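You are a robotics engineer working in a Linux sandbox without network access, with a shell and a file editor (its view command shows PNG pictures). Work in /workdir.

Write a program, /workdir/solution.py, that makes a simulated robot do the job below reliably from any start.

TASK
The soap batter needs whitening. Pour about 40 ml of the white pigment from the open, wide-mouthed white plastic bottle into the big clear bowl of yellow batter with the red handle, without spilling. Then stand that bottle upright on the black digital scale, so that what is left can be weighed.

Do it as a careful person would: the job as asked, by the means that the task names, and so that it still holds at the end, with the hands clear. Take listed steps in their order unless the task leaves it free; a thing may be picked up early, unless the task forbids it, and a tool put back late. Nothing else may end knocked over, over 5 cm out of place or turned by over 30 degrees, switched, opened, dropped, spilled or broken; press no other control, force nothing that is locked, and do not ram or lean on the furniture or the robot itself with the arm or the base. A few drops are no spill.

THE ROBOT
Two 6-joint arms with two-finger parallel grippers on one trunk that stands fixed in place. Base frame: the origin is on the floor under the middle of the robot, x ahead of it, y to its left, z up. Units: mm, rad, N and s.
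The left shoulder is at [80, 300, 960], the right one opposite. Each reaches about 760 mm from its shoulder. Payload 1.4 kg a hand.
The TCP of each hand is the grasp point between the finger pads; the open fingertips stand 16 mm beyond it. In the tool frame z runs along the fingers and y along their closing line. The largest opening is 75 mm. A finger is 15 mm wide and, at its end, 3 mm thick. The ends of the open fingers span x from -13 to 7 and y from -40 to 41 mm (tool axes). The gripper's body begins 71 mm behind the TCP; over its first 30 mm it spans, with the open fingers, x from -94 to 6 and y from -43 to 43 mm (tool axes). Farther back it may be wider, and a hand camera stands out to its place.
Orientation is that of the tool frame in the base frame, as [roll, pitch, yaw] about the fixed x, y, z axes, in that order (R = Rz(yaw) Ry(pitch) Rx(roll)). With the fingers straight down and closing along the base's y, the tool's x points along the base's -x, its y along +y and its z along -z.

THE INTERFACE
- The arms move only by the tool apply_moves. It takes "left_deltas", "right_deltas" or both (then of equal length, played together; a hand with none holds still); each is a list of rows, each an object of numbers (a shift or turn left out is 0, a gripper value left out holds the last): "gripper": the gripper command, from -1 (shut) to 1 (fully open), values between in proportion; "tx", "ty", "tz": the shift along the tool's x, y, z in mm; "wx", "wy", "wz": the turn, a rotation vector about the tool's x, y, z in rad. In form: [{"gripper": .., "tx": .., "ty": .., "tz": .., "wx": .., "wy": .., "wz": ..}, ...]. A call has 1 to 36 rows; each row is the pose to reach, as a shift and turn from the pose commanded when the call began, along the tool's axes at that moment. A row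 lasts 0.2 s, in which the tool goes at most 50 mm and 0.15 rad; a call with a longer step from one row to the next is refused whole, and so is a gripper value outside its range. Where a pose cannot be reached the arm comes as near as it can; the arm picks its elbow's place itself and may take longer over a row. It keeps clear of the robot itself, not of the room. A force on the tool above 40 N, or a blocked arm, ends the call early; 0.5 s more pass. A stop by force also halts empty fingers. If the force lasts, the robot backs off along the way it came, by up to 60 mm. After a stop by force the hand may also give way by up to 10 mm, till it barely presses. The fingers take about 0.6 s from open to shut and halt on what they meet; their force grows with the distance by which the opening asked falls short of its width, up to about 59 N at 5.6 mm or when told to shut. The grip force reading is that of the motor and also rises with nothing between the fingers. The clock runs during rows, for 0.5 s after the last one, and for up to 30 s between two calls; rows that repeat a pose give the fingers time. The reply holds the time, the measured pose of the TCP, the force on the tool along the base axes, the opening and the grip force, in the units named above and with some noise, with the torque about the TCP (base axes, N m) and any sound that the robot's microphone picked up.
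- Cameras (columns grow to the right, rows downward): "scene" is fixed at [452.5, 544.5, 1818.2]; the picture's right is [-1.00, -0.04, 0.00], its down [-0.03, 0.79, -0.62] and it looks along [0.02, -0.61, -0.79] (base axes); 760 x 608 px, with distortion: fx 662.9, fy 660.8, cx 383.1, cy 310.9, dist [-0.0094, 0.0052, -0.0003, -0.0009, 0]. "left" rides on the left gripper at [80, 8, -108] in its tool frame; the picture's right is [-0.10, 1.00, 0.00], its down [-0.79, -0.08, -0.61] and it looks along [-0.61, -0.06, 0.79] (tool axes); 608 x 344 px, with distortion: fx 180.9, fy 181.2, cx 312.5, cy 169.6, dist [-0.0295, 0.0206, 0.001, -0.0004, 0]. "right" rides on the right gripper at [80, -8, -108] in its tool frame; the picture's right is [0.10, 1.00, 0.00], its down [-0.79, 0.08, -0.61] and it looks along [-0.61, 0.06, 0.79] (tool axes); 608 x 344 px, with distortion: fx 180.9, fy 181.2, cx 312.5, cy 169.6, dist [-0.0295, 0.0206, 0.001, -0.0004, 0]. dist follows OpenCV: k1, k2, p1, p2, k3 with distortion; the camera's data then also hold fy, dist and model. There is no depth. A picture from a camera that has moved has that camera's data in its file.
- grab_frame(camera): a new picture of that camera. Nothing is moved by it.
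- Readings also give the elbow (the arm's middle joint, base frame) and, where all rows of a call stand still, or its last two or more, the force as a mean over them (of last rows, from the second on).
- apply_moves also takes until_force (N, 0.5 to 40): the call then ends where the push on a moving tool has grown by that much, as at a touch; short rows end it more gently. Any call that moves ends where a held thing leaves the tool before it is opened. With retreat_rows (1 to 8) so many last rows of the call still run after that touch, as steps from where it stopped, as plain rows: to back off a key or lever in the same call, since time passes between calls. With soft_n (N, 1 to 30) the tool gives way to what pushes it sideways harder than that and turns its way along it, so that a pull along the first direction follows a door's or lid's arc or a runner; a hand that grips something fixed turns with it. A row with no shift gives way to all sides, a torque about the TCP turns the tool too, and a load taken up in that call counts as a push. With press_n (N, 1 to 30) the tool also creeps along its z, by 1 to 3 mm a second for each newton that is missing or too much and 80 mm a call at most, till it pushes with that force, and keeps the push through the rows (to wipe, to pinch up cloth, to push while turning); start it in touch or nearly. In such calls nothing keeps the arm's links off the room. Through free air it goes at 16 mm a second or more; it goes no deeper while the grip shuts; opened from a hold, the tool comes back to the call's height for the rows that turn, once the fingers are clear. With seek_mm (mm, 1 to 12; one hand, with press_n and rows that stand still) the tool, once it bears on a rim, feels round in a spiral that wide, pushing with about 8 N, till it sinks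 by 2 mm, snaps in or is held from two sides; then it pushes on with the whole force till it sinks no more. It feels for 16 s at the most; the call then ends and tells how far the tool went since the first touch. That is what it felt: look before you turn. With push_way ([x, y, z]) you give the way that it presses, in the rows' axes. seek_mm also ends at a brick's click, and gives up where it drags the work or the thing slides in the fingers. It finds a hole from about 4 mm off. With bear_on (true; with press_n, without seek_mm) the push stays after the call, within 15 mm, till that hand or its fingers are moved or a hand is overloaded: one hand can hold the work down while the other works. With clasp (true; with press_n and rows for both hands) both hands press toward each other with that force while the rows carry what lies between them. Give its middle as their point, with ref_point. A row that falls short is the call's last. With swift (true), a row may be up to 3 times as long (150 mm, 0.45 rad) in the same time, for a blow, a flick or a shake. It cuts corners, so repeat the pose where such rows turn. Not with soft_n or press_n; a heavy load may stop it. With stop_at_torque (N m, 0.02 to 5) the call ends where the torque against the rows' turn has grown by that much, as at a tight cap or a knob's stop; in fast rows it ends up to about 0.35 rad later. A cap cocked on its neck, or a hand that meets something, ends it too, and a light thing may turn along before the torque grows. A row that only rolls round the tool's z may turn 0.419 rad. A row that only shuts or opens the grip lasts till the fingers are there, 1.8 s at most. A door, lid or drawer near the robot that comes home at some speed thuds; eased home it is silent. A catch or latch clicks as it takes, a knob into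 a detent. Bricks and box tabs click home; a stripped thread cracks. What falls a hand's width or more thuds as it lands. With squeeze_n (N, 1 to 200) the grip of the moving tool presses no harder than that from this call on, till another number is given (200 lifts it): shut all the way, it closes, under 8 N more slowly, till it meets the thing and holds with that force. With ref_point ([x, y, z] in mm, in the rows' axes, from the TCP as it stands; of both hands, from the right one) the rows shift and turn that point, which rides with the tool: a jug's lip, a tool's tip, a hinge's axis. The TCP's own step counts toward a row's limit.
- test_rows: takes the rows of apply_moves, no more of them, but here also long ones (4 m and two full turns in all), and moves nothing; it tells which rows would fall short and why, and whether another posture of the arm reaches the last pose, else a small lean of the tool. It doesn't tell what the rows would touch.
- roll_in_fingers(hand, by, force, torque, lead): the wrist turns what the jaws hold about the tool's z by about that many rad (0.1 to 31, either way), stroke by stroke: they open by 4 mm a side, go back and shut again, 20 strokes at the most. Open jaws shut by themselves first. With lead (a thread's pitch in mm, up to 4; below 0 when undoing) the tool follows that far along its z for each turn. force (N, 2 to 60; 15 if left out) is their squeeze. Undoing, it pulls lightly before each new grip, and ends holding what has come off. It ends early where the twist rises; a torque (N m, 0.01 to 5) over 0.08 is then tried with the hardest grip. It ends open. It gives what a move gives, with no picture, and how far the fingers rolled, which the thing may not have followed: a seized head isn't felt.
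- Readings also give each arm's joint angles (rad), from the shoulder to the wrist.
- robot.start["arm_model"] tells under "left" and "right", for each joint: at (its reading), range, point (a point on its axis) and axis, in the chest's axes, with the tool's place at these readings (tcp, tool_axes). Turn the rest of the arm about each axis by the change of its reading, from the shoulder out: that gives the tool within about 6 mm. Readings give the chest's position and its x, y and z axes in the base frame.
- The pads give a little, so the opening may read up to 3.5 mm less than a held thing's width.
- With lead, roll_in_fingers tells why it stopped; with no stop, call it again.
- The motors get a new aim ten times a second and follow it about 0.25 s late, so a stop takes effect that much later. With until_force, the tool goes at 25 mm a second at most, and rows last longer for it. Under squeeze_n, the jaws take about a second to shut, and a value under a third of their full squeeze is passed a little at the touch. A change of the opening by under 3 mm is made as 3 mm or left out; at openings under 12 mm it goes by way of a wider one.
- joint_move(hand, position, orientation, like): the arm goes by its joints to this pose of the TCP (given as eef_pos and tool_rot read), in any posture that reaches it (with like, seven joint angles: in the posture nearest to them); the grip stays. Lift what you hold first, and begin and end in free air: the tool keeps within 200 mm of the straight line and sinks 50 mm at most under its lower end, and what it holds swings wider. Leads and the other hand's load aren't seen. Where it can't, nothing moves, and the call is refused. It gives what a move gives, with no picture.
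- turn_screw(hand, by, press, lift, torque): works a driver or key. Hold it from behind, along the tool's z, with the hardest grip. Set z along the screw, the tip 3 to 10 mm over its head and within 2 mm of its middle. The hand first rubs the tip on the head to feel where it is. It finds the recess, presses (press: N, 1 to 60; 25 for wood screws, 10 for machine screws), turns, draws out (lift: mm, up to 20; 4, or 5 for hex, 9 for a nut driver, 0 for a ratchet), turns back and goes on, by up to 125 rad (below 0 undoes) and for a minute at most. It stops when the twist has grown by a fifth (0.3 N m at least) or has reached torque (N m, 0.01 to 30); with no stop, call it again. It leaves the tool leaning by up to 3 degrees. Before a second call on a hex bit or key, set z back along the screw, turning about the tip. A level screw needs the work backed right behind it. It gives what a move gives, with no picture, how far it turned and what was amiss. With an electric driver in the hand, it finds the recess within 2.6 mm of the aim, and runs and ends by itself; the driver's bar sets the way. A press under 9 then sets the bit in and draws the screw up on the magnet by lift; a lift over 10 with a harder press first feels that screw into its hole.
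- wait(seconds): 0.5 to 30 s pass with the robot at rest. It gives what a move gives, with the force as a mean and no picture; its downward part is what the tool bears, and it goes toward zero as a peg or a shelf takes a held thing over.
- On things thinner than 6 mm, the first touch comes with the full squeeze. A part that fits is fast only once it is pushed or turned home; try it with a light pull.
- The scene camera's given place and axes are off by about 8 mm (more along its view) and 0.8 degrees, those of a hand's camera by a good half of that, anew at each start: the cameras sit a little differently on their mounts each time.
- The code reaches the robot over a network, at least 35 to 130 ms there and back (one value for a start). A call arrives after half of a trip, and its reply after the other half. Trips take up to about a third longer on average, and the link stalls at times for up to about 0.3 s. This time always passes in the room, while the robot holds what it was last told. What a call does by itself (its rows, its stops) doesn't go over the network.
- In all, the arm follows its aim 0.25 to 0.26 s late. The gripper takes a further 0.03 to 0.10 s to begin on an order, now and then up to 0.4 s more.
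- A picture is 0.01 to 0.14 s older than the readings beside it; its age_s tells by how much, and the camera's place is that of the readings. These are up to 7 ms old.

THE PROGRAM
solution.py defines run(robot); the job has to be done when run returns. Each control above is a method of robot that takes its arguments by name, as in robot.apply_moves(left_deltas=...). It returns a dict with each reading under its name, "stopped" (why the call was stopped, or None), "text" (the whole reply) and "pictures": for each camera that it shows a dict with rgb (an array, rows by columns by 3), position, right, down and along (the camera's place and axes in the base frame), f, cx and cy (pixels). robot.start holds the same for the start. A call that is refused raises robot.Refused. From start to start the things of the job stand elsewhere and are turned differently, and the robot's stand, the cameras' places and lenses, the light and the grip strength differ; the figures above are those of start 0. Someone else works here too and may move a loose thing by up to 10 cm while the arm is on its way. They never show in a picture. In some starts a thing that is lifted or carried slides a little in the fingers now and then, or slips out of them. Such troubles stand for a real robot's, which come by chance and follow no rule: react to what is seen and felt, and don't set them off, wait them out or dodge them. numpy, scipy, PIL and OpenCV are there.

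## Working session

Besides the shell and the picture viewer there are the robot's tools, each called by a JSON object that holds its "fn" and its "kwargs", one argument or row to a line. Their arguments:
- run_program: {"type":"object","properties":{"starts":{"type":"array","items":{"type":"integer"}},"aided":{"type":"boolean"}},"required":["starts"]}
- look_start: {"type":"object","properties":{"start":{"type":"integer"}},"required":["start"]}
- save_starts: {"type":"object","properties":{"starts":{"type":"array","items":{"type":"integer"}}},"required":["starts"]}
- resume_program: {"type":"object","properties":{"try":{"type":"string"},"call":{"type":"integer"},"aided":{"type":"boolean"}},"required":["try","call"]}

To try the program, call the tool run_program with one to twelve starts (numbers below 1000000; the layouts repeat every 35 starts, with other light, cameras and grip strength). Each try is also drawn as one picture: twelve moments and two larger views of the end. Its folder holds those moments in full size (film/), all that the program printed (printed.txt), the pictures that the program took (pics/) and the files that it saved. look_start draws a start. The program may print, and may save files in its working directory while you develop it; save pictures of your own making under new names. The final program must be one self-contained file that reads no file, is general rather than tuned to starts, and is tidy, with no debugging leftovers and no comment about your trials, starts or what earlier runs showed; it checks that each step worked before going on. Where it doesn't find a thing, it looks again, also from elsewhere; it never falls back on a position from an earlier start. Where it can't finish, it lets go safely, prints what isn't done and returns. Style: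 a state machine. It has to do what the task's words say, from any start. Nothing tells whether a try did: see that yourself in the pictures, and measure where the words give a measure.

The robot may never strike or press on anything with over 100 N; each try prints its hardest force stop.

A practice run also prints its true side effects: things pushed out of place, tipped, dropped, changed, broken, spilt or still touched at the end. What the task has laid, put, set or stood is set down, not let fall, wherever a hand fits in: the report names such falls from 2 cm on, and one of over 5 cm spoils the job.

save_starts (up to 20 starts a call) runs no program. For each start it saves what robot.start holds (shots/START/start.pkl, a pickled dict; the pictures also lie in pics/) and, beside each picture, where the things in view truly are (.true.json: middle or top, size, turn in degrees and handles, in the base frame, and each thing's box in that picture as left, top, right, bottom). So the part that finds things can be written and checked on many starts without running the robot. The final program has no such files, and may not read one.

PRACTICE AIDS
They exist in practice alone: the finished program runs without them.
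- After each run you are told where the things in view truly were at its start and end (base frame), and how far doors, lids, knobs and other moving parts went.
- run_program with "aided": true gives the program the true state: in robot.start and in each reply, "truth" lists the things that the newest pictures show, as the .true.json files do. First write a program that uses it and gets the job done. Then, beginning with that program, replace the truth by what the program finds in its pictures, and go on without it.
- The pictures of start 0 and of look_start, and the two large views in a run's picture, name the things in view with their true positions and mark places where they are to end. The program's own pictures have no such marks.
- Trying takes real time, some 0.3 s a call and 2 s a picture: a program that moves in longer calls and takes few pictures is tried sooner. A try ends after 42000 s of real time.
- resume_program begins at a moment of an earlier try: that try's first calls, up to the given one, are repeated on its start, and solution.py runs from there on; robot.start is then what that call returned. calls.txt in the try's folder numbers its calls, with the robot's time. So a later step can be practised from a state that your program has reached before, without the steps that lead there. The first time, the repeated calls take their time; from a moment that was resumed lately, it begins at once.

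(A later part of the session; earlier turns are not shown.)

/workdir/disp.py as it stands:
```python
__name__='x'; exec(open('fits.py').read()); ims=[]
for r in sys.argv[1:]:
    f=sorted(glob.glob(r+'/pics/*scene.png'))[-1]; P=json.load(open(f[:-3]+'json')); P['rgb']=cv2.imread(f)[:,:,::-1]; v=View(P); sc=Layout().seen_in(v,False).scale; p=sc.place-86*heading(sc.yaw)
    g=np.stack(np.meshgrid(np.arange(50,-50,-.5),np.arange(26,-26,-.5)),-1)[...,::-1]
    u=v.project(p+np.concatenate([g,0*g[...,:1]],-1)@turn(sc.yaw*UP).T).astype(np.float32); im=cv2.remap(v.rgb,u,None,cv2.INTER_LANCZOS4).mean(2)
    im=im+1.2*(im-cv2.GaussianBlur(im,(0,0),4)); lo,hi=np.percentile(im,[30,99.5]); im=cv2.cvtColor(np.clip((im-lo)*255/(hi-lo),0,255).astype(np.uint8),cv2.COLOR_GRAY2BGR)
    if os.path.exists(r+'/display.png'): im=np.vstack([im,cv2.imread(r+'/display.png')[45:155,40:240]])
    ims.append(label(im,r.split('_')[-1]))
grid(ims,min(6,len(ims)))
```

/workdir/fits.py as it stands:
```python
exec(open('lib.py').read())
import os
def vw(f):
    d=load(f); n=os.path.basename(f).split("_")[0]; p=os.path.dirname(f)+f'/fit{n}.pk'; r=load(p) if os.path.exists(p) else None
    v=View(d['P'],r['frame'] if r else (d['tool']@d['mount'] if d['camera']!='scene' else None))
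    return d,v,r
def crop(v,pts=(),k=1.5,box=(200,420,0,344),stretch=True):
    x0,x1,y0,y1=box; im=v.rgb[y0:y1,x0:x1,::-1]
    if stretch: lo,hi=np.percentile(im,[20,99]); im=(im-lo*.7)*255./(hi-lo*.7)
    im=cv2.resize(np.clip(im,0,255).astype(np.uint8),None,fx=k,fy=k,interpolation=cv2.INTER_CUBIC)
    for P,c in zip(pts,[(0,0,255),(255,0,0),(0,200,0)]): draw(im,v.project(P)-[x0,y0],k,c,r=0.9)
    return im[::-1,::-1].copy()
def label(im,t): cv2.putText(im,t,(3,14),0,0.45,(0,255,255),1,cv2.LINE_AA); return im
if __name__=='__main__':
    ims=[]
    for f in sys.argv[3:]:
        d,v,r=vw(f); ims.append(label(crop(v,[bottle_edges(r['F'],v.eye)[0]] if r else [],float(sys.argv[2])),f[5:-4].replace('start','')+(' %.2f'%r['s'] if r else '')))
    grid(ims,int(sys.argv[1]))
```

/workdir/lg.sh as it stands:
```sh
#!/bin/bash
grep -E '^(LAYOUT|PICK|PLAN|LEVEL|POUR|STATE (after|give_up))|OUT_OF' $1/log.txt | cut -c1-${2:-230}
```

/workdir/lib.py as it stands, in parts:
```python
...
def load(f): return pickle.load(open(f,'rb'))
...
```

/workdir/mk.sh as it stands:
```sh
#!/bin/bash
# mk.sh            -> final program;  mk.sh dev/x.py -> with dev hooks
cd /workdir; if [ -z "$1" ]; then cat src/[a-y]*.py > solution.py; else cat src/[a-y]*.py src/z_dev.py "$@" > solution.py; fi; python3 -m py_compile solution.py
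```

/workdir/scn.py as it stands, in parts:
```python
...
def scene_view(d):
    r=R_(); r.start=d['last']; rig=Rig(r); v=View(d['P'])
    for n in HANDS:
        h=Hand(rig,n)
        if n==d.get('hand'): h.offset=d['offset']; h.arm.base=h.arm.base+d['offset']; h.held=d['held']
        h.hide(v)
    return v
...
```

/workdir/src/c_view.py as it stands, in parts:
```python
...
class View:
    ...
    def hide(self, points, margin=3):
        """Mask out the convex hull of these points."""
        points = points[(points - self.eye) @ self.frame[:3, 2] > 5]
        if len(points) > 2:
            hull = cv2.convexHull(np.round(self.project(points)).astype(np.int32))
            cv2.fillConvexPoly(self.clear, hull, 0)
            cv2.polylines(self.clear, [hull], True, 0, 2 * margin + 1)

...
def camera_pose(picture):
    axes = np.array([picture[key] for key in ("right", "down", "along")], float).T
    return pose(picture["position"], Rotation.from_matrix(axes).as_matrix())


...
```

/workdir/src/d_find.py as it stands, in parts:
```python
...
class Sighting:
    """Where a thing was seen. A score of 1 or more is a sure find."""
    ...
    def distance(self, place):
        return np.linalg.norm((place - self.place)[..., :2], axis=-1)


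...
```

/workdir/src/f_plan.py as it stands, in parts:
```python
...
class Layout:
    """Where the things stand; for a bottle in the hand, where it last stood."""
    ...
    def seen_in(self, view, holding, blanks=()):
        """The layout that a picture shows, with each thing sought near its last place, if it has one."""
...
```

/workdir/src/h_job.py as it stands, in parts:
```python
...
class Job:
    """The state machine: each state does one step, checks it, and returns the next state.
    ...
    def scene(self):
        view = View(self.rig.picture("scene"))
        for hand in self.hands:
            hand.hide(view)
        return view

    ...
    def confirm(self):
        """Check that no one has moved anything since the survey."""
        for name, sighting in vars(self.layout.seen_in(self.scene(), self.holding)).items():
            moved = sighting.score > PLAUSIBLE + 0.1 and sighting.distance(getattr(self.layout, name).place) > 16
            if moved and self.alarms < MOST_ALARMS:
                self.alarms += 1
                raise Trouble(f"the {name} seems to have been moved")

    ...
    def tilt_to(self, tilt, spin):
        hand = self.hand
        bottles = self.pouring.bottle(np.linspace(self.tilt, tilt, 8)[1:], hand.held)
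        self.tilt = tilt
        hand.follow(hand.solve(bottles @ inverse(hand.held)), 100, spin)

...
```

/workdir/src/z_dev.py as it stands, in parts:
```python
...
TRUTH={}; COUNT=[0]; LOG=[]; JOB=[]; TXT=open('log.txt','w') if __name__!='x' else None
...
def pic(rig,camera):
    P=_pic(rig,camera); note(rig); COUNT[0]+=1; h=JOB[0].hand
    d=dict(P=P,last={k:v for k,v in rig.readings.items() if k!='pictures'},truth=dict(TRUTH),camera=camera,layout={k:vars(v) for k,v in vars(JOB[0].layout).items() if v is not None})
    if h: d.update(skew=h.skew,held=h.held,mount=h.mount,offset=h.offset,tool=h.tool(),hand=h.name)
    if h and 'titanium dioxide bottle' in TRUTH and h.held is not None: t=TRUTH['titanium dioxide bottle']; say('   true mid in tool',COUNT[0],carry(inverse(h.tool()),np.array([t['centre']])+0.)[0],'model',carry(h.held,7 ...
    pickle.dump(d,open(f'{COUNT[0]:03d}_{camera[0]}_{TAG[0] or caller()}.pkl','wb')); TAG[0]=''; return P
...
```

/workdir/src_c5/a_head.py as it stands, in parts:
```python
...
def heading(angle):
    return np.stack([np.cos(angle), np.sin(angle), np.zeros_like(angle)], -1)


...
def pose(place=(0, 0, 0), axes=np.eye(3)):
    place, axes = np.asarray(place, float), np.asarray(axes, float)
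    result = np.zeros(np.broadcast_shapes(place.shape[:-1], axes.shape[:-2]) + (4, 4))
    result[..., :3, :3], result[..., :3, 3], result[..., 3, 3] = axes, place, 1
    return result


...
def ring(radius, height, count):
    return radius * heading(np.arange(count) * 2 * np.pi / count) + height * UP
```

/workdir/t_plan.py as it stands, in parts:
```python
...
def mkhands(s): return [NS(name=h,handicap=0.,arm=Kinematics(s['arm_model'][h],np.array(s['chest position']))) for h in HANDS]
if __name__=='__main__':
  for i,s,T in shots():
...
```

{"fn": "run_program", "kwargs": {
  "starts": [2,35,3,5,7,9,10,12],
  "aided": true
}}

```text
start 2: the program ran to its end; ended at 173 s after 96 calls; force stops 0; side effects: none; picture: runs/023_start2/film.png
truly, at the start (base frame, mm): titanium dioxide bottle middle [470.0, 35.0, 975.0], turned 59.0 degrees; batter bowl middle [581.0, -203.0, 965.0], turned -70.0 degrees; digital scale pan top [568.0, 180.0, 918.0], turned -90.0 degrees; digital scale tare button middle [464.0, 125.0, 919.0], slid to -0.0 (shut 0.0, open 2.0); digital scale middle [550.0, 180.0, 909.0], turned -90.0 degrees; nozzle cap middle [550.0, -450.0, 926.0], turned -90.0 degrees
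truly, at the end (base frame, mm): titanium dioxide bottle middle [563.0, 166.0, 993.0], turned 62.0 degrees; batter bowl middle [581.0, -203.0, 965.0], turned -71.0 degrees; digital scale pan top [568.0, 180.0, 918.0], turned -90.0 degrees; digital scale tare button middle [464.0, 125.0, 919.0], slid to -0.0 (shut 0.0, open 2.0); digital scale middle [550.0, 180.0, 909.0], turned -90.0 degrees
truly, parts that move: digital scale tare button slides from 0 (shut) to 2 (open) mm: -0 at the start, -0 to -0 on the way, -0 at the end
About 44 ml of pigment have been poured.
The bottle stands on the scale.

start 35: the program ran to its end; ended at 161 s after 91 calls; force stops 0; side effects: none; picture: runs/023_start35/film.png
truly, at the start (base frame, mm): titanium dioxide bottle middle [618.0, 43.0, 975.0], turned 89.0 degrees; batter bowl middle [556.0, -149.0, 965.0], turned -174.0 degrees; digital scale pan top [618.0, 180.0, 918.0], turned -90.0 degrees; digital scale tare button middle [514.0, 125.0, 919.0], slid to -0.0 (shut 0.0, open 2.0); digital scale middle [600.0, 180.0, 909.0], turned -90.0 degrees; nozzle cap middle [600.0, -450.0, 926.0], turned -90.0 degrees
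truly, at the end (base frame, mm): titanium dioxide bottle middle [620.0, 169.0, 993.0], turned 93.0 degrees; batter bowl middle [556.0, -149.0, 965.0], turned -174.0 degrees; digital scale pan top [618.0, 180.0, 918.0], turned -90.0 degrees; digital scale tare button middle [514.0, 125.0, 919.0], slid to -0.0 (shut 0.0, open 2.0); digital scale middle [600.0, 180.0, 909.0], turned -90.0 degrees
truly, parts that move: digital scale tare button slides from 0 (shut) to 2 (open) mm: -0 at the start, -0 to -0 on the way, -0 at the end
About 40 ml of pigment have been poured.
The bottle stands on the scale.

start 3: the program ran to its end; ended at 182 s after 100 calls; force stops 0; side effects: none; picture: runs/023_start3/film.png
truly, at the start (base frame, mm): titanium dioxide bottle middle [689.0, -103.0, 975.0], turned 86.0 degrees; batter bowl middle [715.0, -299.0, 965.0], turned 92.0 degrees; digital scale pan top [618.0, 80.0, 918.0], turned -90.0 degrees; digital scale tare button middle [514.0, 25.0, 919.0], slid to -0.0 (shut 0.0, open 2.0); digital scale middle [600.0, 80.0, 909.0], turned -90.0 degrees; nozzle cap middle [600.0, -550.0, 926.0], turned -90.0 degrees
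truly, at the end (base frame, mm): titanium dioxide bottle middle [610.0, 75.0, 993.0], turned 140.0 degrees; batter bowl middle [715.0, -299.0, 965.0], turned 92.0 degrees; digital scale pan top [618.0, 80.0, 918.0], turned -90.0 degrees; digital scale tare button middle [514.0, 25.0, 919.0], slid to -0.0 (shut 0.0, open 2.0); digital scale middle [600.0, 80.0, 909.0], turned -90.0 degrees
truly, parts that move: digital scale tare button slides from 0 (shut) to 2 (open) mm: -0 at the start, -0 to -0 on the way, -0 at the end
About 41 ml of pigment have been poured.
The bottle stands on the scale.

start 5: the program ran to its end; ended at 162 s after 89 calls; force stops 0; side effects: none; picture: runs/023_start5/film.png
truly, at the start (base frame, mm): titanium dioxide bottle middle [600.0, -10.0, 975.0], turned -90.0 degrees; batter bowl middle [637.0, -221.0, 965.0], turned 0.0 degrees; digital scale pan top [618.0, 130.0, 918.0], turned -90.0 degrees; digital scale tare button middle [514.0, 75.0, 919.0], slid to -0.0 (shut 0.0, open 2.0); digital scale middle [600.0, 130.0, 909.0], turned -90.0 degrees; nozzle cap middle [600.0, -500.0, 926.0], turned -90.0 degrees
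truly, at the end (base frame, mm): titanium dioxide bottle middle [616.0, 132.0, 993.0], turned -61.0 degrees; batter bowl middle [637.0, -221.0, 965.0], turned 0.0 degrees; digital scale pan top [618.0, 130.0, 918.0], turned -90.0 degrees; digital scale tare button middle [514.0, 75.0, 919.0], slid to -0.0 (shut 0.0, open 2.0); digital scale middle [600.0, 130.0, 909.0], turned -90.0 degrees
truly, parts that move: digital scale tare button slides from 0 (shut) to 2 (open) mm: -0 at the start, -0 to -0 on the way, -0 at the end
About 38 ml of pigment have been poured.
The bottle stands on the scale.

start 7: the program ran to its end; ended at 277 s after 153 calls; force stops 0; side effects: none; picture: runs/023_start7/film.png
truly, at the start (base frame, mm): titanium dioxide bottle middle [707.0, 19.0, 975.0], turned -129.0 degrees; batter bowl middle [616.0, -209.0, 965.0], turned -162.0 degrees; digital scale pan top [618.0, 180.0, 918.0], turned -90.0 degrees; digital scale tare button middle [514.0, 125.0, 919.0], slid to -0.0 (shut 0.0, open 2.0); digital scale middle [600.0, 180.0, 909.0], turned -90.0 degrees; nozzle cap middle [600.0, -450.0, 926.0], turned -90.0 degrees
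truly, at the end (base frame, mm): titanium dioxide bottle middle [627.0, 175.0, 993.0], turned -83.0 degrees; batter bowl middle [616.0, -209.0, 965.0], turned -163.0 degrees; digital scale pan top [618.0, 180.0, 918.0], turned -90.0 degrees; digital scale tare button middle [514.0, 125.0, 919.0], slid to -0.0 (shut 0.0, open 2.0); digital scale middle [600.0, 180.0, 909.0], turned -90.0 degrees
truly, parts that move: digital scale tare button slides from 0 (shut) to 2 (open) mm: -0 at the start, -0 to -0 on the way, -0 at the end
Trouble: the left hand was stopped: stopped in row 12 (left hand): the held thing left the tool; the commanded pose is now the measured one.
About 39 ml of pigment have been poured.
The bottle stands on the scale.

start 9: the program ran to its end; ended at 151 s after 80 calls; force stops 0; side effects: none; picture: runs/023_start9/film.png
truly, at the start (base frame, mm): titanium dioxide bottle middle [600.0, 40.0, 975.0], turned -90.0 degrees; batter bowl middle [710.0, -183.0, 965.0], turned 95.0 degrees; digital scale pan top [618.0, 180.0, 918.0], turned -90.0 degrees; digital scale tare button middle [514.0, 125.0, 919.0], slid to -0.0 (shut 0.0, open 2.0); digital scale middle [600.0, 180.0, 909.0], turned -90.0 degrees; nozzle cap middle [600.0, -450.0, 926.0], turned -90.0 degrees
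truly, at the end (base frame, mm): titanium dioxide bottle middle [603.0, 159.0, 993.0], turned -79.0 degrees; batter bowl middle [710.0, -183.0, 965.0], turned 95.0 degrees; digital scale tare button middle [514.0, 125.0, 919.0], slid to -0.0 (shut 0.0, open 2.0); digital scale middle [600.0, 180.0, 909.0], turned -90.0 degrees
truly, parts that move: digital scale tare button slides from 0 (shut) to 2 (open) mm: -0 at the start, -0 to -0 on the way, -0 at the end
About 44 ml of pigment have been poured.
The bottle stands on the scale.

start 10: the program ran to its end; ended at 147 s after 82 calls; force stops 0; side effects: none; picture: runs/023_start10/film.png
truly, at the start (base frame, mm): titanium dioxide bottle middle [550.0, -10.0, 975.0], turned -90.0 degrees; batter bowl middle [529.0, -200.0, 965.0], turned -176.0 degrees; digital scale pan top [568.0, 130.0, 918.0], turned -90.0 degrees; digital scale tare button middle [464.0, 75.0, 919.0], slid to -0.0 (shut 0.0, open 2.0); digital scale middle [550.0, 130.0, 909.0], turned -90.0 degrees; nozzle cap middle [550.0, -500.0, 926.0], turned -90.0 degrees
truly, at the end (base frame, mm): titanium dioxide bottle middle [569.0, 120.0, 993.0], turned -32.0 degrees; batter bowl middle [529.0, -200.0, 965.0], turned -176.0 degrees; digital scale pan top [568.0, 130.0, 918.0], turned -90.0 degrees; digital scale tare button middle [464.0, 75.0, 919.0], slid to -0.0 (shut 0.0, open 2.0); digital scale middle [550.0, 130.0, 909.0], turned -90.0 degrees
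truly, parts that move: digital scale tare button slides from 0 (shut) to 2 (open) mm: -0 at the start, -0 to -0 on the way, -0 at the end
About 42 ml of pigment have been poured.
The bottle stands on the scale.

start 12: the program ran to its end; ended at 196 s after 97 calls; force stops 0; side effects: none; picture: runs/023_start12/film.png
truly, at the start (base frame, mm): titanium dioxide bottle middle [600.0, -10.0, 975.0], turned -90.0 degrees; batter bowl middle [630.0, -225.0, 965.0], turned 0.0 degrees; digital scale pan top [618.0, 130.0, 918.0], turned -90.0 degrees; digital scale tare button middle [514.0, 75.0, 919.0], slid to -0.0 (shut 0.0, open 2.0); digital scale middle [600.0, 130.0, 909.0], turned -90.0 degrees; nozzle cap middle [600.0, -500.0, 926.0], turned -90.0 degrees
truly, at the end (base frame, mm): titanium dioxide bottle middle [615.0, 120.0, 993.0], turned -98.0 degrees; batter bowl middle [630.0, -225.0, 965.0], turned 0.0 degrees; digital scale pan top [618.0, 130.0, 918.0], turned -90.0 degrees; digital scale tare button middle [514.0, 75.0, 919.0], slid to -0.0 (shut 0.0, open 2.0); digital scale middle [600.0, 130.0, 909.0], turned -90.0 degrees
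truly, parts that move: digital scale tare button slides from 0 (shut) to 2 (open) mm: -0 at the start, -0 to -0 on the way, -0 at the end
Trouble: the right hand was stopped: stopped in row 10 (right hand): the held thing left the tool; the commanded pose is now the measured one.
About 39 ml of pigment have been poured.
The bottle stands on the scale.
```

```bash
cd /workdir
for s in 2 35 3 5 7 9 10 12; do echo == $s; ./lg.sh runs/023_start$s 130 | grep -vE "LAYOUT|OUT_OF"; done; python3 disp.py runs/023_start{2,35,3,5,7,9,10,12}
```

```text
== 2
PICK right pitch 22 h 75 offset [10.  32.3  5. ] skew [-0.6 -2.1  0. ]
PLAN pitch 25 tcp [ 0.5  0.2 74.7] side 58 cost 0.0
LEVEL 255.1 poured 0.0 (portion 0.0, predicted 0.0) extra 9.0 gaugebias 2.3 pitch 25
POUR want 27.2 head 45.2 pause 4.40 tilt 71.1 extra 9.0
LEVEL 229.8 poured 25.2 (portion 25.2, predicted 29.2) extra 5.1 gaugebias 2.6 pitch 25
POUR want 14.8 head 32.6 pause 2.60 tilt 72.0 extra 5.1
LEVEL 222.7 poured 32.4 (portion 7.1, predicted 16.6) extra -4.4 gaugebias 1.3 pitch 25
POUR want 7.6 head 23.7 pause 1.40 tilt 74.0 extra -4.4
LEVEL 211.5 poured 43.6 (portion 11.2, predicted 9.2) extra -2.4 gaugebias 1.2 pitch 25
PLAN pitch 26 tcp [-0.5  0.  73.7] Stand(place=array([576., 185., 918.]), yaw=np.float64(0.7418317985532811), cost=np.float64(1.05
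== 35
PICK left pitch 18 h 78 offset [ 3.  20.4 -4.3] skew [ 1.8 -0.7  0. ]
PLAN pitch 21 tcp [ 0.2 -0.1 78.6] side -65 cost 2.5
LEVEL 255.1 poured 0.0 (portion 0.0, predicted 0.0) extra 9.0 gaugebias 2.7 pitch 21
POUR want 27.2 head 49.1 pause 3.70 tilt 71.0 extra 9.0
LEVEL 225.8 poured 29.3 (portion 29.3, predicted 29.3) extra 9.0 gaugebias 3.2 pitch 21
POUR want 10.7 head 23.5 pause 2.60 tilt 70.8 extra 9.0
LEVEL 219.1 poured 36.1 (portion 6.7, predicted 11.9) extra 3.8 gaugebias 1.8 pitch 21
POUR want 3.9 head 22.2 pause 0.00 tilt 73.0 extra 3.8
LEVEL 215.5 poured 39.6 (portion 3.5, predicted 4.7) extra 2.7 gaugebias 1.5 pitch 21
PLAN pitch 23 tcp [ 3.7 -0.5 81.3] Stand(place=array([622., 184., 918.]), yaw=np.float64(-0.22397157852101104), cost=np.float64(0.
== 3
PICK right pitch 15 h 81 offset [ 6.2  7.9 -1. ] skew [0.9 1.2 0. ]
PLAN pitch 15 tcp [-0.   0.3 81. ] side -65 cost 0.8
LEVEL 258.6 poured 0.0 (portion 0.0, predicted 0.0) extra 9.0 gaugebias 1.7 pitch 15
POUR want 27.2 head 46.0 pause 4.20 tilt 71.4 extra 9.0
LEVEL 242.7 poured 15.9 (portion 15.9, predicted 29.1) extra 9.0 gaugebias 2.8 pitch 22
PLAN pitch 22 tcp [ 0.4  0.3 83.9] side 65 cost 2.4
LEVEL 238.1 poured 15.9 (portion 4.6, predicted 0.0) extra 9.0 gaugebias -2.9 pitch 22
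POUR want 16.4 head 27.9 pause 4.20 tilt 76.2 extra 9.0
LEVEL 217.5 poured 36.5 (portion 20.6, predicted 17.7) extra 11.9 gaugebias -2.2 pitch 22
POUR want 3.5 head 17.3 pause 0.00 tilt 76.1 extra 11.9
LEVEL 212.7 poured 41.3 (portion 4.7, predicted 3.6) extra 13.0 gaugebias -2.4 pitch 22
PLAN pitch 24 tcp [-1.2 -0.  84.9] Stand(place=array([626., 100., 918.]), yaw=np.float64(0.6065080881079622), cost=np.float64(0.14
== 5
PICK right pitch 18 h 78 offset [  4.  -10.5   3.2] skew [-5.   1.3  0. ]
PLAN pitch 20 tcp [-0.1 -0.6 78.5] side 65 cost 0.1
LEVEL 258.1 poured 0.0 (portion 0.0, predicted 0.0) extra 9.0 gaugebias -0.5 pitch 20
POUR want 27.2 head 40.9 pause 5.20 tilt 73.3 extra 9.0
LEVEL 226.1 poured 32.0 (portion 32.0, predicted 28.3) extra 12.7 gaugebias 0.1 pitch 20
POUR want 8.0 head 23.1 pause 1.60 tilt 73.6 extra 12.7
LEVEL 223.1 poured 35.0 (portion 3.0, predicted 9.5) extra 6.2 gaugebias -0.3 pitch 20
POUR want 5.0 head 14.6 pause 1.60 tilt 74.0 extra 6.2
LEVEL 219.7 poured 38.4 (portion 3.4, predicted 6.0) extra 3.6 gaugebias -0.2 pitch 20
PLAN pitch 19 tcp [ 0.3 -0.2 78.4] Stand(place=array([611.7, 111.1, 918. ]), yaw=np.float64(0.9273002666521768), cost=np.float64(0
== 7
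PICK left pitch 22 h 75 offset [0. 0. 0.] skew [0. 0. 0.]
PICK left pitch 22 h 75 offset [7.6 6.1 6.8] skew [1.3 1.1 0. ]
STATE after t=55 the left hand was stopped: stopped in row 12 (left hand): the held thing left the tool; the commanded pose is now
PICK right pitch 18 h 78 offset [ 6.9  3.8 17.4] skew [-0.7  2.9 -0. ]
PLAN pitch 19 tcp [-0.5 -0.2 79.8] side -65 cost 0.0
LEVEL 255.4 poured 0.0 (portion 0.0, predicted 0.0) extra 9.0 gaugebias -0.6 pitch 19
POUR want 27.2 head 47.0 pause 4.10 tilt 74.1 extra 9.0
LEVEL 219.5 poured 35.9 (portion 35.9, predicted 29.4) extra 9.0 gaugebias 1.3 pitch 24
POUR want 4.1 head 18.4 pause 0.00 tilt 72.7 extra 9.0
LEVEL 216.8 poured 38.7 (portion 2.8, predicted 3.9) extra 7.9 gaugebias 0.4 pitch 24
PLAN pitch 24 tcp [ 0.7  0.1 84.5] Stand(place=array([508., -16., 900.]), yaw=np.float64(0.5674444089310138), cost=np.float64(4.3)
PICK left pitch 22 h 75 offset [5.6 4.1 5.3] skew [1.2 1.5 0. ]
PLAN pitch 28 tcp [ 4.8  0.2 79.1] Stand(place=array([622., 184., 918.]), yaw=np.float64(-0.2145735557728971), cost=np.float64(0.0
== 9
PICK right pitch 15 h 81 offset [  8.4 -14.7   7.3] skew [0.2 2.8 0. ]
PLAN pitch 19 tcp [ 1.7  0.  82.4] side 65 cost 2.0
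LEVEL 256.6 poured 0.0 (portion 0.0, predicted 0.0) extra 9.0 gaugebias 0.8 pitch 19
POUR want 27.2 head 44.4 pause 4.50 tilt 72.4 extra 9.0
LEVEL 227.4 poured 29.2 (portion 29.2, predicted 28.9) extra 9.3 gaugebias 0.4 pitch 19
POUR want 10.8 head 26.9 pause 2.10 tilt 73.7 extra 9.3
LEVEL 213.0 poured 43.6 (portion 14.4, predicted 12.4) extra 11.3 gaugebias 0.8 pitch 19
PLAN pitch 18 tcp [ 2.1  0.1 82.5] Stand(place=array([599.7, 152.4, 918. ]), yaw=np.float64(0.7924264434951731), cost=np.float64(3
== 10
PICK right pitch 18 h 78 offset [ -3.6 -15.3 -19.5] skew [-2.1 -2.6  0. ]
PLAN pitch 19 tcp [ 0.9 -0.4 75.4] side -65 cost 0.0
LEVEL 259.1 poured 0.0 (portion 0.0, predicted 0.0) extra 9.0 gaugebias 2.0 pitch 19
POUR want 27.2 head 44.8 pause 4.40 tilt 71.0 extra 9.0
LEVEL 230.5 poured 28.6 (portion 28.6, predicted 28.9) extra 8.6 gaugebias 1.4 pitch 19
POUR want 11.4 head 29.0 pause 2.10 tilt 72.7 extra 8.6
LEVEL 216.6 poured 42.5 (portion 13.9, predicted 13.3) extra 9.2 gaugebias 1.5 pitch 19
PLAN pitch 19 tcp [ 1.8 -0.1 77.7] Stand(place=array([571.9, 118.8, 918. ]), yaw=np.float64(0.8816625069637397), cost=np.float64(0
== 12
PICK right pitch 18 h 78 offset [-6.4  5.1  3.4] skew [-2. -0.  0.]
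STATE after t=41 the right hand was stopped: stopped in row 10 (right hand): the held thing left the tool; the commanded pose is n
PICK right pitch 18 h 78 offset [-12.2  10.2   5.1] skew [-2.4  0.1  0. ]
PLAN pitch 18 tcp [ 0.2 -0.2 78. ] side -65 cost 0.0
LEVEL 259.4 poured 0.0 (portion 0.0, predicted 0.0) extra 9.0 gaugebias -0.1 pitch 18
POUR want 27.2 head 47.0 pause 4.20 tilt 73.2 extra 9.0
LEVEL 226.6 poured 32.8 (portion 32.8, predicted 29.7) extra 9.0 gaugebias 0.9 pitch 25
POUR want 7.2 head 22.3 pause 1.50 tilt 72.9 extra 9.0
LEVEL 220.5 poured 38.9 (portion 6.1, predicted 8.9) extra 6.2 gaugebias 0.8 pitch 25
PLAN pitch 24 tcp [-0.3  0.  79.3] Stand(place=array([597.2, 126.4, 918. ]), yaw=np.float64(0.6452318345863699), cost=np.float64(1
```

View /workdir/pics/m.png

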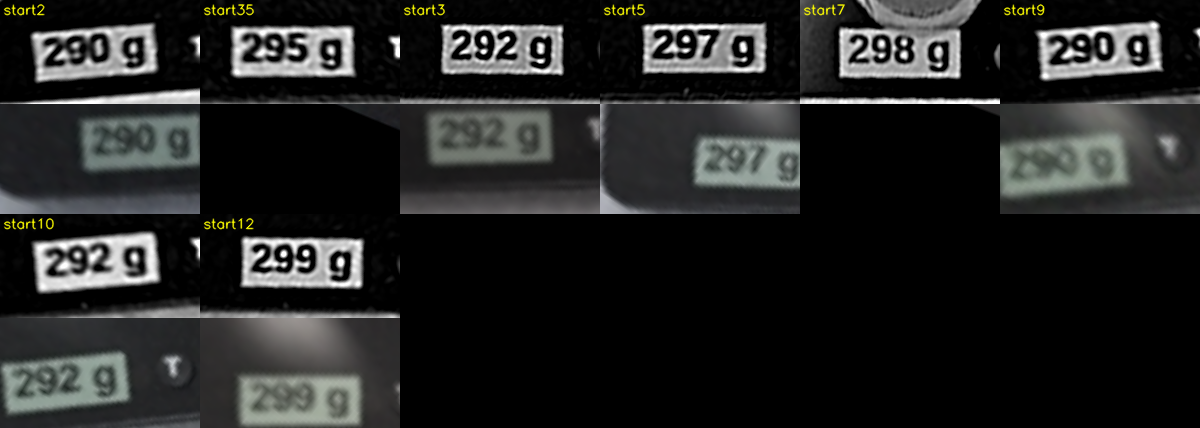

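```bash
cd /workdir && grep -nE -B8 -A8 "STATE after" runs/023_start12/log.txt | cut -c1-200; grep -nE -B5 -A6 "STATE after" runs/023_start7/log.txt | cut -c1-200;  head -20 runs/023_start7/log.txt | cut -c1-160
```

```text
16-   fit 7 approach.sight_bottle 0.61 [-0.6 -0.6 -0.2] [-0.1 -0.2  0. ]
17-STATE grasp t=30
18-grasp 9 t=33.5 [593.6  -6.2 981.9] dp [-0.4 -0.5  3.9] dR [-0.   0.1 -0.2] dq [-4 14 -1 -6 -9 -8] F [-4.  -2.2 -0.6] op 75.0  
19-grasp 2 t=34.5 [594.7  -5.3 980.2] dp [0.7 0.4 2.2] dR [-0.2 -0.   0.1] dq [ -4  12   8 -14  -6  -3] F [-1.1  0.   1.3] op 75.0  
20-grasp 5 t=36.4 [595.4  -5.8 980.4] dp [ 1.4 -0.1  2.4] dR [ 0.  -0.1  0.4] dq [ 0 12  7 -9  2 -3] F [-0.3  0.   2.5] op 62.4  
21-STATE lift t=36
22-lift 5 t=38.0 [594.7  -4.4 982.6] dp [0.7 1.3 4.6] dR [ 0.3 -0.4  0.1] dq [ -1 -21  -9 -68   5   0] F [ 2.   1.3 -2.7] op 62.4  
23-lift 16 t=41.1 [ 599.7   -3.7 1105.2] dp [  5.7   2.  -38.5] dR [ 2.9 -5.  -0. ] dq [0 0 0 0 0 0] F [ 0.3  0.1 -0.5] op 0.0 stopped in row 10 (right hand): the held thing left the tool; the command
24:STATE after t=41 the right hand was stopped: stopped in row 10 (right hand): the held thing left the tool; the commanded pose is now the measured one
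25-STATE recover t=41
26-recover 5 t=43.1 [ 599.6   -3.6 1105.1] dp [-0.1  0.1 -0.1] dR [-0.  -0.  -0.1] dq [-1  0  0  0 -2  0] F [ 1.1 -0.5  0.8] op 75.0  
27-recover 34 t=50.6 [ 164.9 -622.6 1136.8] dp [ 0.5 -2.  -0.1] dR [-0.4  0.1 -0. ] dq [-1 -2 -1  8 -4  1] F [ 1.8 -1.6  1.7] op 75.0  
28-STATE survey t=51
29-STATE decide t=51
30-LAYOUT bowl [ 624. -216. 1030.] 0 s1.90 scale [592. 136. 918.] 0 s2.90 bottle [614.  12. 900.] 0 s1.28
31-STATE aim t=51
32-aim 26 t=59.0 [ 453.9  -62.3 1126.7] dp [-2.7 -0.2  1.7] dR [ 0.1 -0.1 -0.1] dq [ -3  21 -30  12  -3  -5] F [1.3 0.3 2.3] op 75.0  
24-grasp 9 t=48.6 [710.7  22.2 974.4] dp [-1.3 -0.6 -0.6] dR [ 0.3  0.3 -0.1] dq [  5  22 -20  12   5   1] F [-9.6  4.7 -2.3] op 75.1  
25-grasp 5 t=50.4 [711.4  22.8 974.9] dp [-0.6  0.  -0.1] dR [ 0.3  0.3 -0.1] dq [ 3 17 -8  4  4  3] F [-0.4 -1.1  1.6] op 64.6  
26-STATE lift t=50
27-lift 5 t=52.0 [712.6  21.1 977.2] dp [ 0.6 -1.7  2.2] dR [-0.1 -0.5 -0. ] dq [  3 -28 -14 -57  -1  -2] F [ 6.  -4.5 -2.4] op 64.6  
28-lift 18 t=55.0 [ 683.5   36.4 1118.1] dp [ 37.8 -18.6 -22.5] dR [-2.4 -5.1  0.1] dq [0 0 0 0 0 0] F [-6.1  2.1 -2.2] op 0.0 stopped in row 12 (left hand): the held thing left the tool; the commande
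29:STATE after t=55 the left hand was stopped: stopped in row 12 (left hand): the held thing left the tool; the commanded pose is now the measured one
30-STATE recover t=55
31-recover 5 t=57.0 [ 684.7   36.4 1120.1] dp [1.2 0.  2. ] dR [-0.2 -0.4  0. ] dq [-1 -9 19 -3 -1  0] F [ 1.7 -1.3  0.1] op 75.1  
32-recover 33 t=64.2 [ 179.7  621.7 1133.6] dp [ 3.1  3.1 -3.8] dR [0.  0.  0.1] dq [  7  -5 -13  18   5   7] F [2.7 5.1 6.5] op 75.1  
33-STATE survey t=64
34-STATE decide t=64
35-LAYOUT bowl [ 612. -204. 1030.] 195 s1.99 scale [604. 184. 918.] 0 s1.60 bottle [683.  36. 900.] 0 s1.72
STATE survey t=0
STATE decide t=0
LAYOUT bowl [ 612. -204. 1030.] 195 s1.69 scale [604. 184. 918.] 0 s1.25 bottle [711.  23. 900.] 0 s1.66
STATE aim t=0
aim 27 t=11.1 [ 175.1  614.9 1133.7] dp [ 0.8  1.1 -2.1] dR [-0.1  0.2 -0.1] dq [ 3 -4 -4  4  4  0] F [ 0.5  0.5 -0.2] op 75.1  
aim 20 t=15.7 [ 477.8  -79.4 1125. ] dp [ 1.2 -2.2  0. ] dR [0.1 0.1 0. ] dq [ 7 -1  2 -1  7  5] F [3.9 1.3 5.2] op 75.1  
   fit 3 aim.sight_bottle 0.54 [ 8.5 -4.2 -3.2] [-1.   0.8 -0. ]
PICK left pitch 22 h 75 offset [0. 0. 0.] skew [0. 0. 0.]
STATE aim t=16
aim 26 t=25.7 [ 166.  -614.6 1135.7] dp [ 2.6 -1.7 -0.7] dR [ 0.1  0.1 -0.1] dq [ -7 -11   9  -1  -4  -7] F [ 1.1 -2.2  2.4] op 75.1  
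aim 25 t=31.3 [ 485.9  103.2 1128.2] dp [-2.5  2.2  3.2] dR [-0.4 -0.2 -0. ] dq [ -4  25 -31  12  -5  -1] F [ 3.8 -1.1  4.3] op 75.1  
   fit 5 aim.sight_bottle 0.53 [ -1.  -10.6  -0.5] [-0.8 -1.5  0. ]
PICK left pitch 22 h 75 offset [7.6 6.1 6.8] skew [1.3 1.1 0. ]
STATE approach t=31
approach 14 t=37.9 [ 612.7   46.7 1014. ] dp [-0.2 -0.3 -2.2] dR [ 0.   0.5 -0. ] dq [  0  -4   5 -10  -3   4] F [0.6 0.7 0.3] op 75.1  
   fit 7 approach.sight_bottle 0.67 [4.7 1.3 8.4] [ 1.7  0.6 -0. ]
approach 5 t=41.7 [ 651.3   35.6 1005.3] dp [-2.1 -1.4  6. ] dR [-0.6 -0.7 -0. ] dq [  4  16 -15  14   2   4] F [-11.2   5.9  -2.8] op 75.1  
   fit 8 approach.sight_bottle 0.65 [-0.6  3.7  0. ] [ 0.   0.7 -0. ]
approach 3 t=43.5 [679.4  28.7 995.5] dp [-2.  -1.6  7.7] dR [-0.7 -0.9  0.2] dq [  5  19 -19  17   7   6] F [-8.9  3.2 -1.9] op 75.1  
approach 2 t=44.5 [681.5  30.9 990.5] dp [0.1 0.6 2.7] dR [-0.2 -0.4 -0. ] dq [  2  22 -22  22   4   4] F [-5.8  2.9 -0.5] op 75.1  
```

View /workdir/runs/023_start7/film.png

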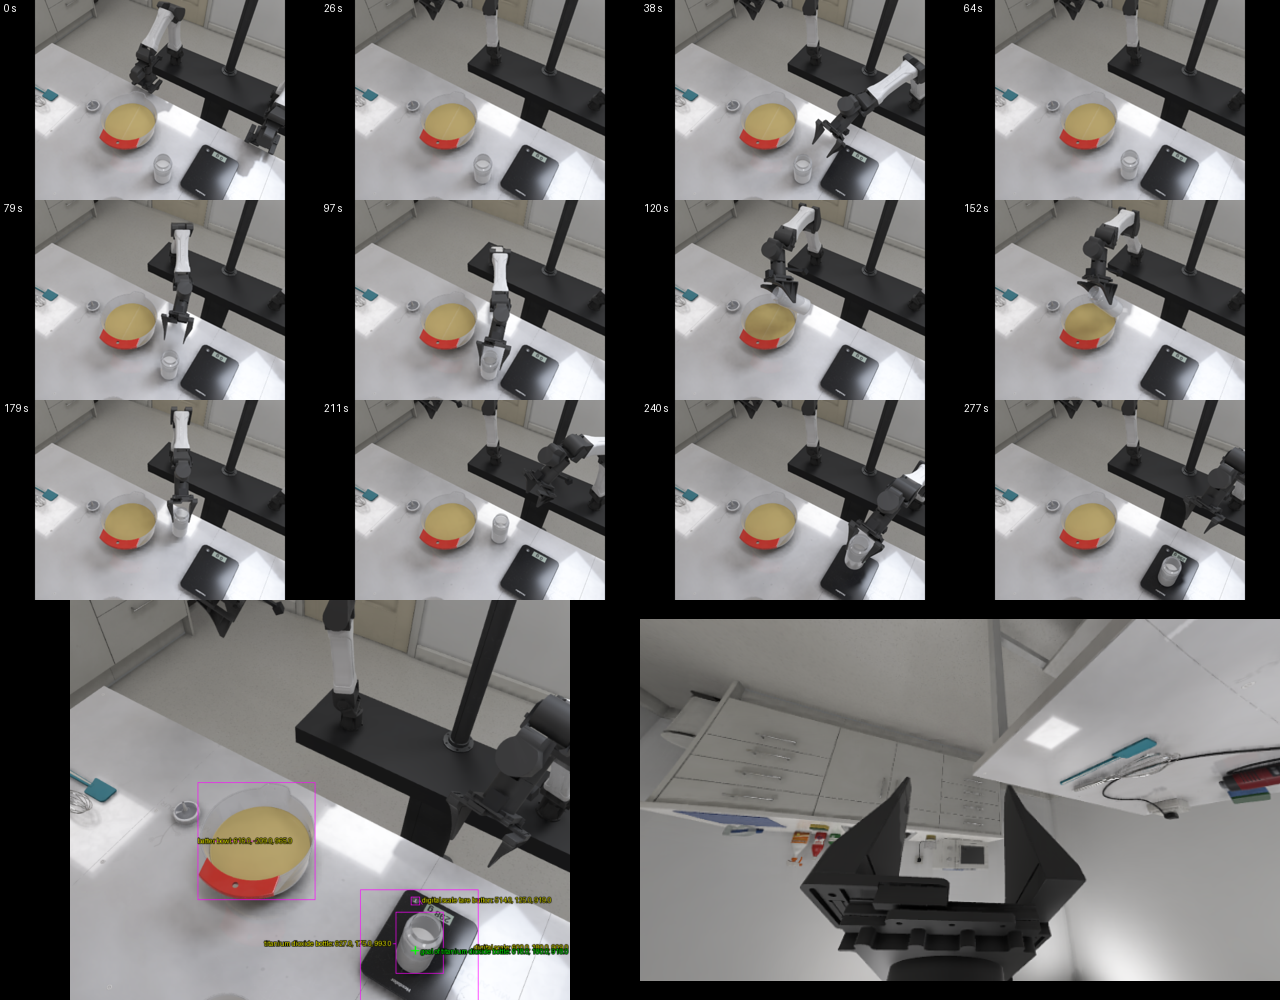

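```bash
cd /workdir && cat > t_conf.py <<'EOF'
__name__='x'; exec(open('scn.py').read())
import re
from multiprocessing import Pool
def one(f):
    d=load(f); run=os.path.dirname(f); n=int(os.path.basename(f).split('_')[0])
    nxt=sorted(glob.glob(run+'/%03d_*pkl'%(n+1))); prv=sorted(glob.glob(run+'/%03d_*pkl'%(n-1)))
    stage=os.path.basename(nxt[0])[6:-4].split('.')[0] if nxt else '?'
    if d['held'] is not None and 'carry' in prv[0]: stage='carry'
    elif d['held'] is not None and 'measure' in prv[0]: stage='pour'
    rng=np.random.default_rng(n); L=Layout(**{k:Sighting(**x) for k,x in d['layout'].items()}); out={}
    hold=d['held'] is not None
    S=L.seen_in(scene_view(d),hold)
    M=Layout(**{k:replace(s,place=s.place+rng.uniform(25,100)*heading(np.array(rng.uniform(0,6.3)))) for k,s in vars(L).items()})
    if hold: M.bottle=L.bottle
    S2=M.seen_in(scene_view(d),hold)
    for k in vars(L):
        if hold and k=='bottle': continue
        a,b=getattr(S,k),getattr(S2,k)
        out[k]=(a.score,a.distance(getattr(L,k).place),b.score,b.distance(getattr(L,k).place),b.distance(getattr(M,k).place))
    return f,stage,out
fs=sorted(glob.glob(sys.argv[1]+'/*confirm.scene.pkl'))
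import multiprocessing as mp, types
sys.modules['x']=sys.modules['__main__']
with Pool(2) as P: R=P.map(one,fs)
for stage in sorted({r[1] for r in R}):
    for k in ('bowl','scale','bottle'):
        A=np.array([r[2][k] for r in R if r[1]==stage and k in r[2]])
        if len(A): print(stage,k,'n',len(A),'false',((A[:,0]>.7)&(A[:,1]>16)).sum(),'caught',((A[:,2]>.7)&(A[:,4]>16)).sum(),'scores',np.sort(A[:,2]).round(1)[:8],'wrongplace',((A[:,2]>.7)&(A[:,3]>16)).sum())
EOF
time python3 t_conf.py 'runs/023_*'
```

```text
aim bowl n 12 false 0 caught 9 scores [0.6 0.6 0.9 1.6 1.6 1.6 1.7 1.7] wrongplace 1
aim scale n 12 false 0 caught 10 scores [0.5 0.6 1.2 1.2 1.3 1.3 1.8 2.2] wrongplace 0
aim bottle n 12 false 0 caught 11 scores [0.6 1.1 1.2 1.2 1.3 1.4 1.4 1.5] wrongplace 0
approach bowl n 11 false 0 caught 11 scores [0.9 1.2 1.3 1.5 1.6 1.7 1.7 1.7] wrongplace 0
approach scale n 11 false 0 caught 10 scores [0.6 0.7 1.1 1.2 1.3 1.4 2.  2.4] wrongplace 1
approach bottle n 11 false 0 caught 10 scores [0.4 1.1 1.1 1.2 1.3 1.3 1.3 1.5] wrongplace 0
carry bowl n 18 false 0 caught 14 scores [0.5 0.6 0.8 0.9 1.  1.1 1.1 1.2] wrongplace 2
carry scale n 18 false 0 caught 15 scores [0.5 0.5 0.6 1.1 1.3 1.3 2.1 2.3] wrongplace 0
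pour bowl n 20 false 0 caught 18 scores [0.6 0.8 0.8 0.9 1.  1.  1.  1.1] wrongplace 1
pour scale n 20 false 0 caught 17 scores [0.5 0.5 0.7 1.3 1.3 1.9 1.9 2.3] wrongplace 0
set_down bowl n 9 false 0 caught 7 scores [0.4 0.5 1.6 1.6 1.6 1.7 1.7 1.8] wrongplace 0
set_down scale n 9 false 0 caught 8 scores [0.8 0.9 1.  1.2 2.3 2.4 2.5 2.6] wrongplace 1
real	1m20.554s
user	2m28.419s
sys	0m6.419s
```

```bash
cd /workdir && cat >> t_conf.py <<'EOF'
for f,stage,o in R:
    for k,a in o.items():
        if not(a[2]>.7 and a[4]>16) or a[3]>16: print(f[5:-20],stage,k,'unmoved s%.2f d%.0f | moved s%.2f err %.0f from belief %.0f'%a)
EOF
python3 t_conf.py 'runs/023_*' | tail -n +13
```

```text
023_start10/002 aim scale unmoved s0.84 d8 | moved s0.55 err 12 from belief 93
023_start10/004 approach scale unmoved s0.92 d9 | moved s0.70 err 40 from belief 101
023_start10/009 carry scale unmoved s0.83 d9 | moved s0.54 err 25 from belief 71
023_start12/002 aim bowl unmoved s0.85 d9 | moved s0.64 err 37 from belief 9
023_start12/009 aim bowl unmoved s0.86 d4 | moved s0.56 err 4 from belief 91
023_start12/016 carry bowl unmoved s0.58 d9 | moved s0.53 err 65 from belief 4
023_start12/021 pour bowl unmoved s1.15 d8 | moved s0.91 err 88 from belief 8
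023_start12/033 set_down bowl unmoved s0.64 d9 | moved s0.44 err 63 from belief 9
023_start3/015 pour bowl unmoved s0.85 d9 | moved s0.60 err 17 from belief 61
023_start3/021 carry bowl unmoved s0.89 d8 | moved s0.59 err 12 from belief 92
023_start35/004 approach scale unmoved s0.79 d9 | moved s0.58 err 54 from belief 96
023_start35/014 pour scale unmoved s0.59 d9 | moved s0.65 err 71 from belief 7
023_start35/019 pour scale unmoved s0.67 d9 | moved s0.52 err 121 from belief 77
023_start35/024 pour scale unmoved s0.66 d9 | moved s0.53 err 60 from belief 9
023_start35/030 carry scale unmoved s0.83 d9 | moved s0.62 err 31 from belief 9
023_start5/002 aim bowl unmoved s0.91 d9 | moved s0.93 err 37 from belief 9
023_start5/009 carry bowl unmoved s0.92 d9 | moved s0.78 err 84 from belief 8
023_start5/031 set_down bowl unmoved s0.81 d4 | moved s0.54 err 91 from belief 7
023_start9/002 aim scale unmoved s0.53 d8 | moved s0.58 err 82 from belief 7
023_start9/002 aim bottle unmoved s0.60 d3 | moved s0.60 err 3 from belief 68
023_start9/004 approach bottle unmoved s0.66 d88 | moved s0.44 err 106 from belief 124
023_start9/009 carry scale unmoved s0.69 d8 | moved s0.48 err 64 from belief 7
023_start9/025 carry bowl unmoved s1.36 d0 | moved s1.06 err 32 from belief 6
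023_start9/026 set_down scale unmoved s1.31 d8 | moved s1.04 err 25 from belief 6
```

```bash
cd /workdir && cat > dev/inj.py <<'EOF'
# fault injection (dev only): shift beliefs as if a thing had been moved, or paint things out of the scene picture
MODES={0:'hide_bottle',1:'bottle@decide',4:'bottle@aim',6:'bowl@measure',8:'scale@straighten',11:'hide_bowl',13:'bowl@decide',14:'hide_scale'}
SIG={}
exec(open('/workdir/dev/sig.txt').read()) if False else None
MODE=['']; DONE=[False]; RNG=np.random.default_rng(5)
_i2=Job.__init__
def init2(self,robot):
    _i2(self,robot); p=np.array(robot.start['pictures']['scene']['position'])
    n=min(POS,key=lambda k:np.linalg.norm(p-POS[k])); MODE[0]=MODES.get(n,''); print('MODE',n,MODE[0]); global RNG; RNG=np.random.default_rng(n+SEED)
Job.__init__=init2
def _hook(n):
    f=getattr(Job,n)
    def g(job,*a):
        r=f(job,*a)
        if MODE[0].endswith('@'+n) and not DONE[0]:
            DONE[0]=True; s=getattr(job.layout,MODE[0].split('@')[0]); d=RNG.uniform(45,100)*heading(np.array(RNG.uniform(0,6.3))); s.place=s.place+d; print('shifted',d)
            if MODE[0]=='bottle@aim': job.grasp_pose=pose(d)@job.grasp_pose
            if MODE[0]=='bowl@measure': job.pouring.lip=job.pouring.lip+d; job.tilt_to(job.tilt,.3)
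        return r
    g.__name__=n; setattr(Job,n,g)
for _n in ('decide','aim','measure','straighten'): _hook(_n)
_sc=Job.scene
def scene(job):
    v=_sc(job)
    if MODE[0].startswith('hide') and job.grasps==0:
        t=TRUTH[{'bottle':'titanium dioxide bottle','bowl':'batter bowl','scale':'digital scale'}[MODE[0][5:]]]
        r=np.array(t['size'],float)/2; r[:2]=r[:2].max()*(1.5 if 'bottle' in MODE[0] else 1.05)
        v.hide(np.array(t['centre'])+np.vstack([ring(r[0],-r[2]-10,12),ring(r[0],r[2]+10,12)]),6)
    return v
Job.scene=scene
EOF
python3 - <<'EOF'
import pickle,re
P={n:[round(float(x),1) for x in pickle.load(open(f'/workdir/shots/{n}/start.pkl','rb'))['pictures']['scene']['position']] for n in range(20)}
s=open('/workdir/dev/inj.py').read().replace("SIG={}\nexec(open('/workdir/dev/sig.txt').read()) if False else None",'SEED=0\nPOS='+repr(P))
open('/workdir/dev/inj.py','w').write(s); print(P)
EOF
./mk.sh dev/inj.py
```

```text
{0: [452.5, 544.5, 1818.2], 1: [1235.8, -212.3, 1620.8], 2: [907.5, -592.8, 1769.5], 3: [178.1, 584.1, 2196.1], 4: [521.3, -667.2, 1874.5], 5: [-20.9, 776.8, 1921.7], 6: [-30.5, 726.0, 2013.4], 7: [1025.9, 218.0, 1876.3], 8: [1144.8, -528.2, 1618.6], 9: [139.4, -547.0, 1750.5], 10: [-119.8, -639.2, 2092.6], 11: [209.0, 396.9, 1866.3], 12: [108.2, 662.8, 2097.0], 13: [15.1, -598.4, 1730.0], 14: [1007.1, -719.2, 1712.7], 15: [356.6, 698.8, 1647.4], 16: [141.9, -627.5, 1789.6], 17: [552.9, 486.9, 1849.6], 18: [646.4, 483.5, 1866.2], 19: [52.8, -759.2, 2114.5]}
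```

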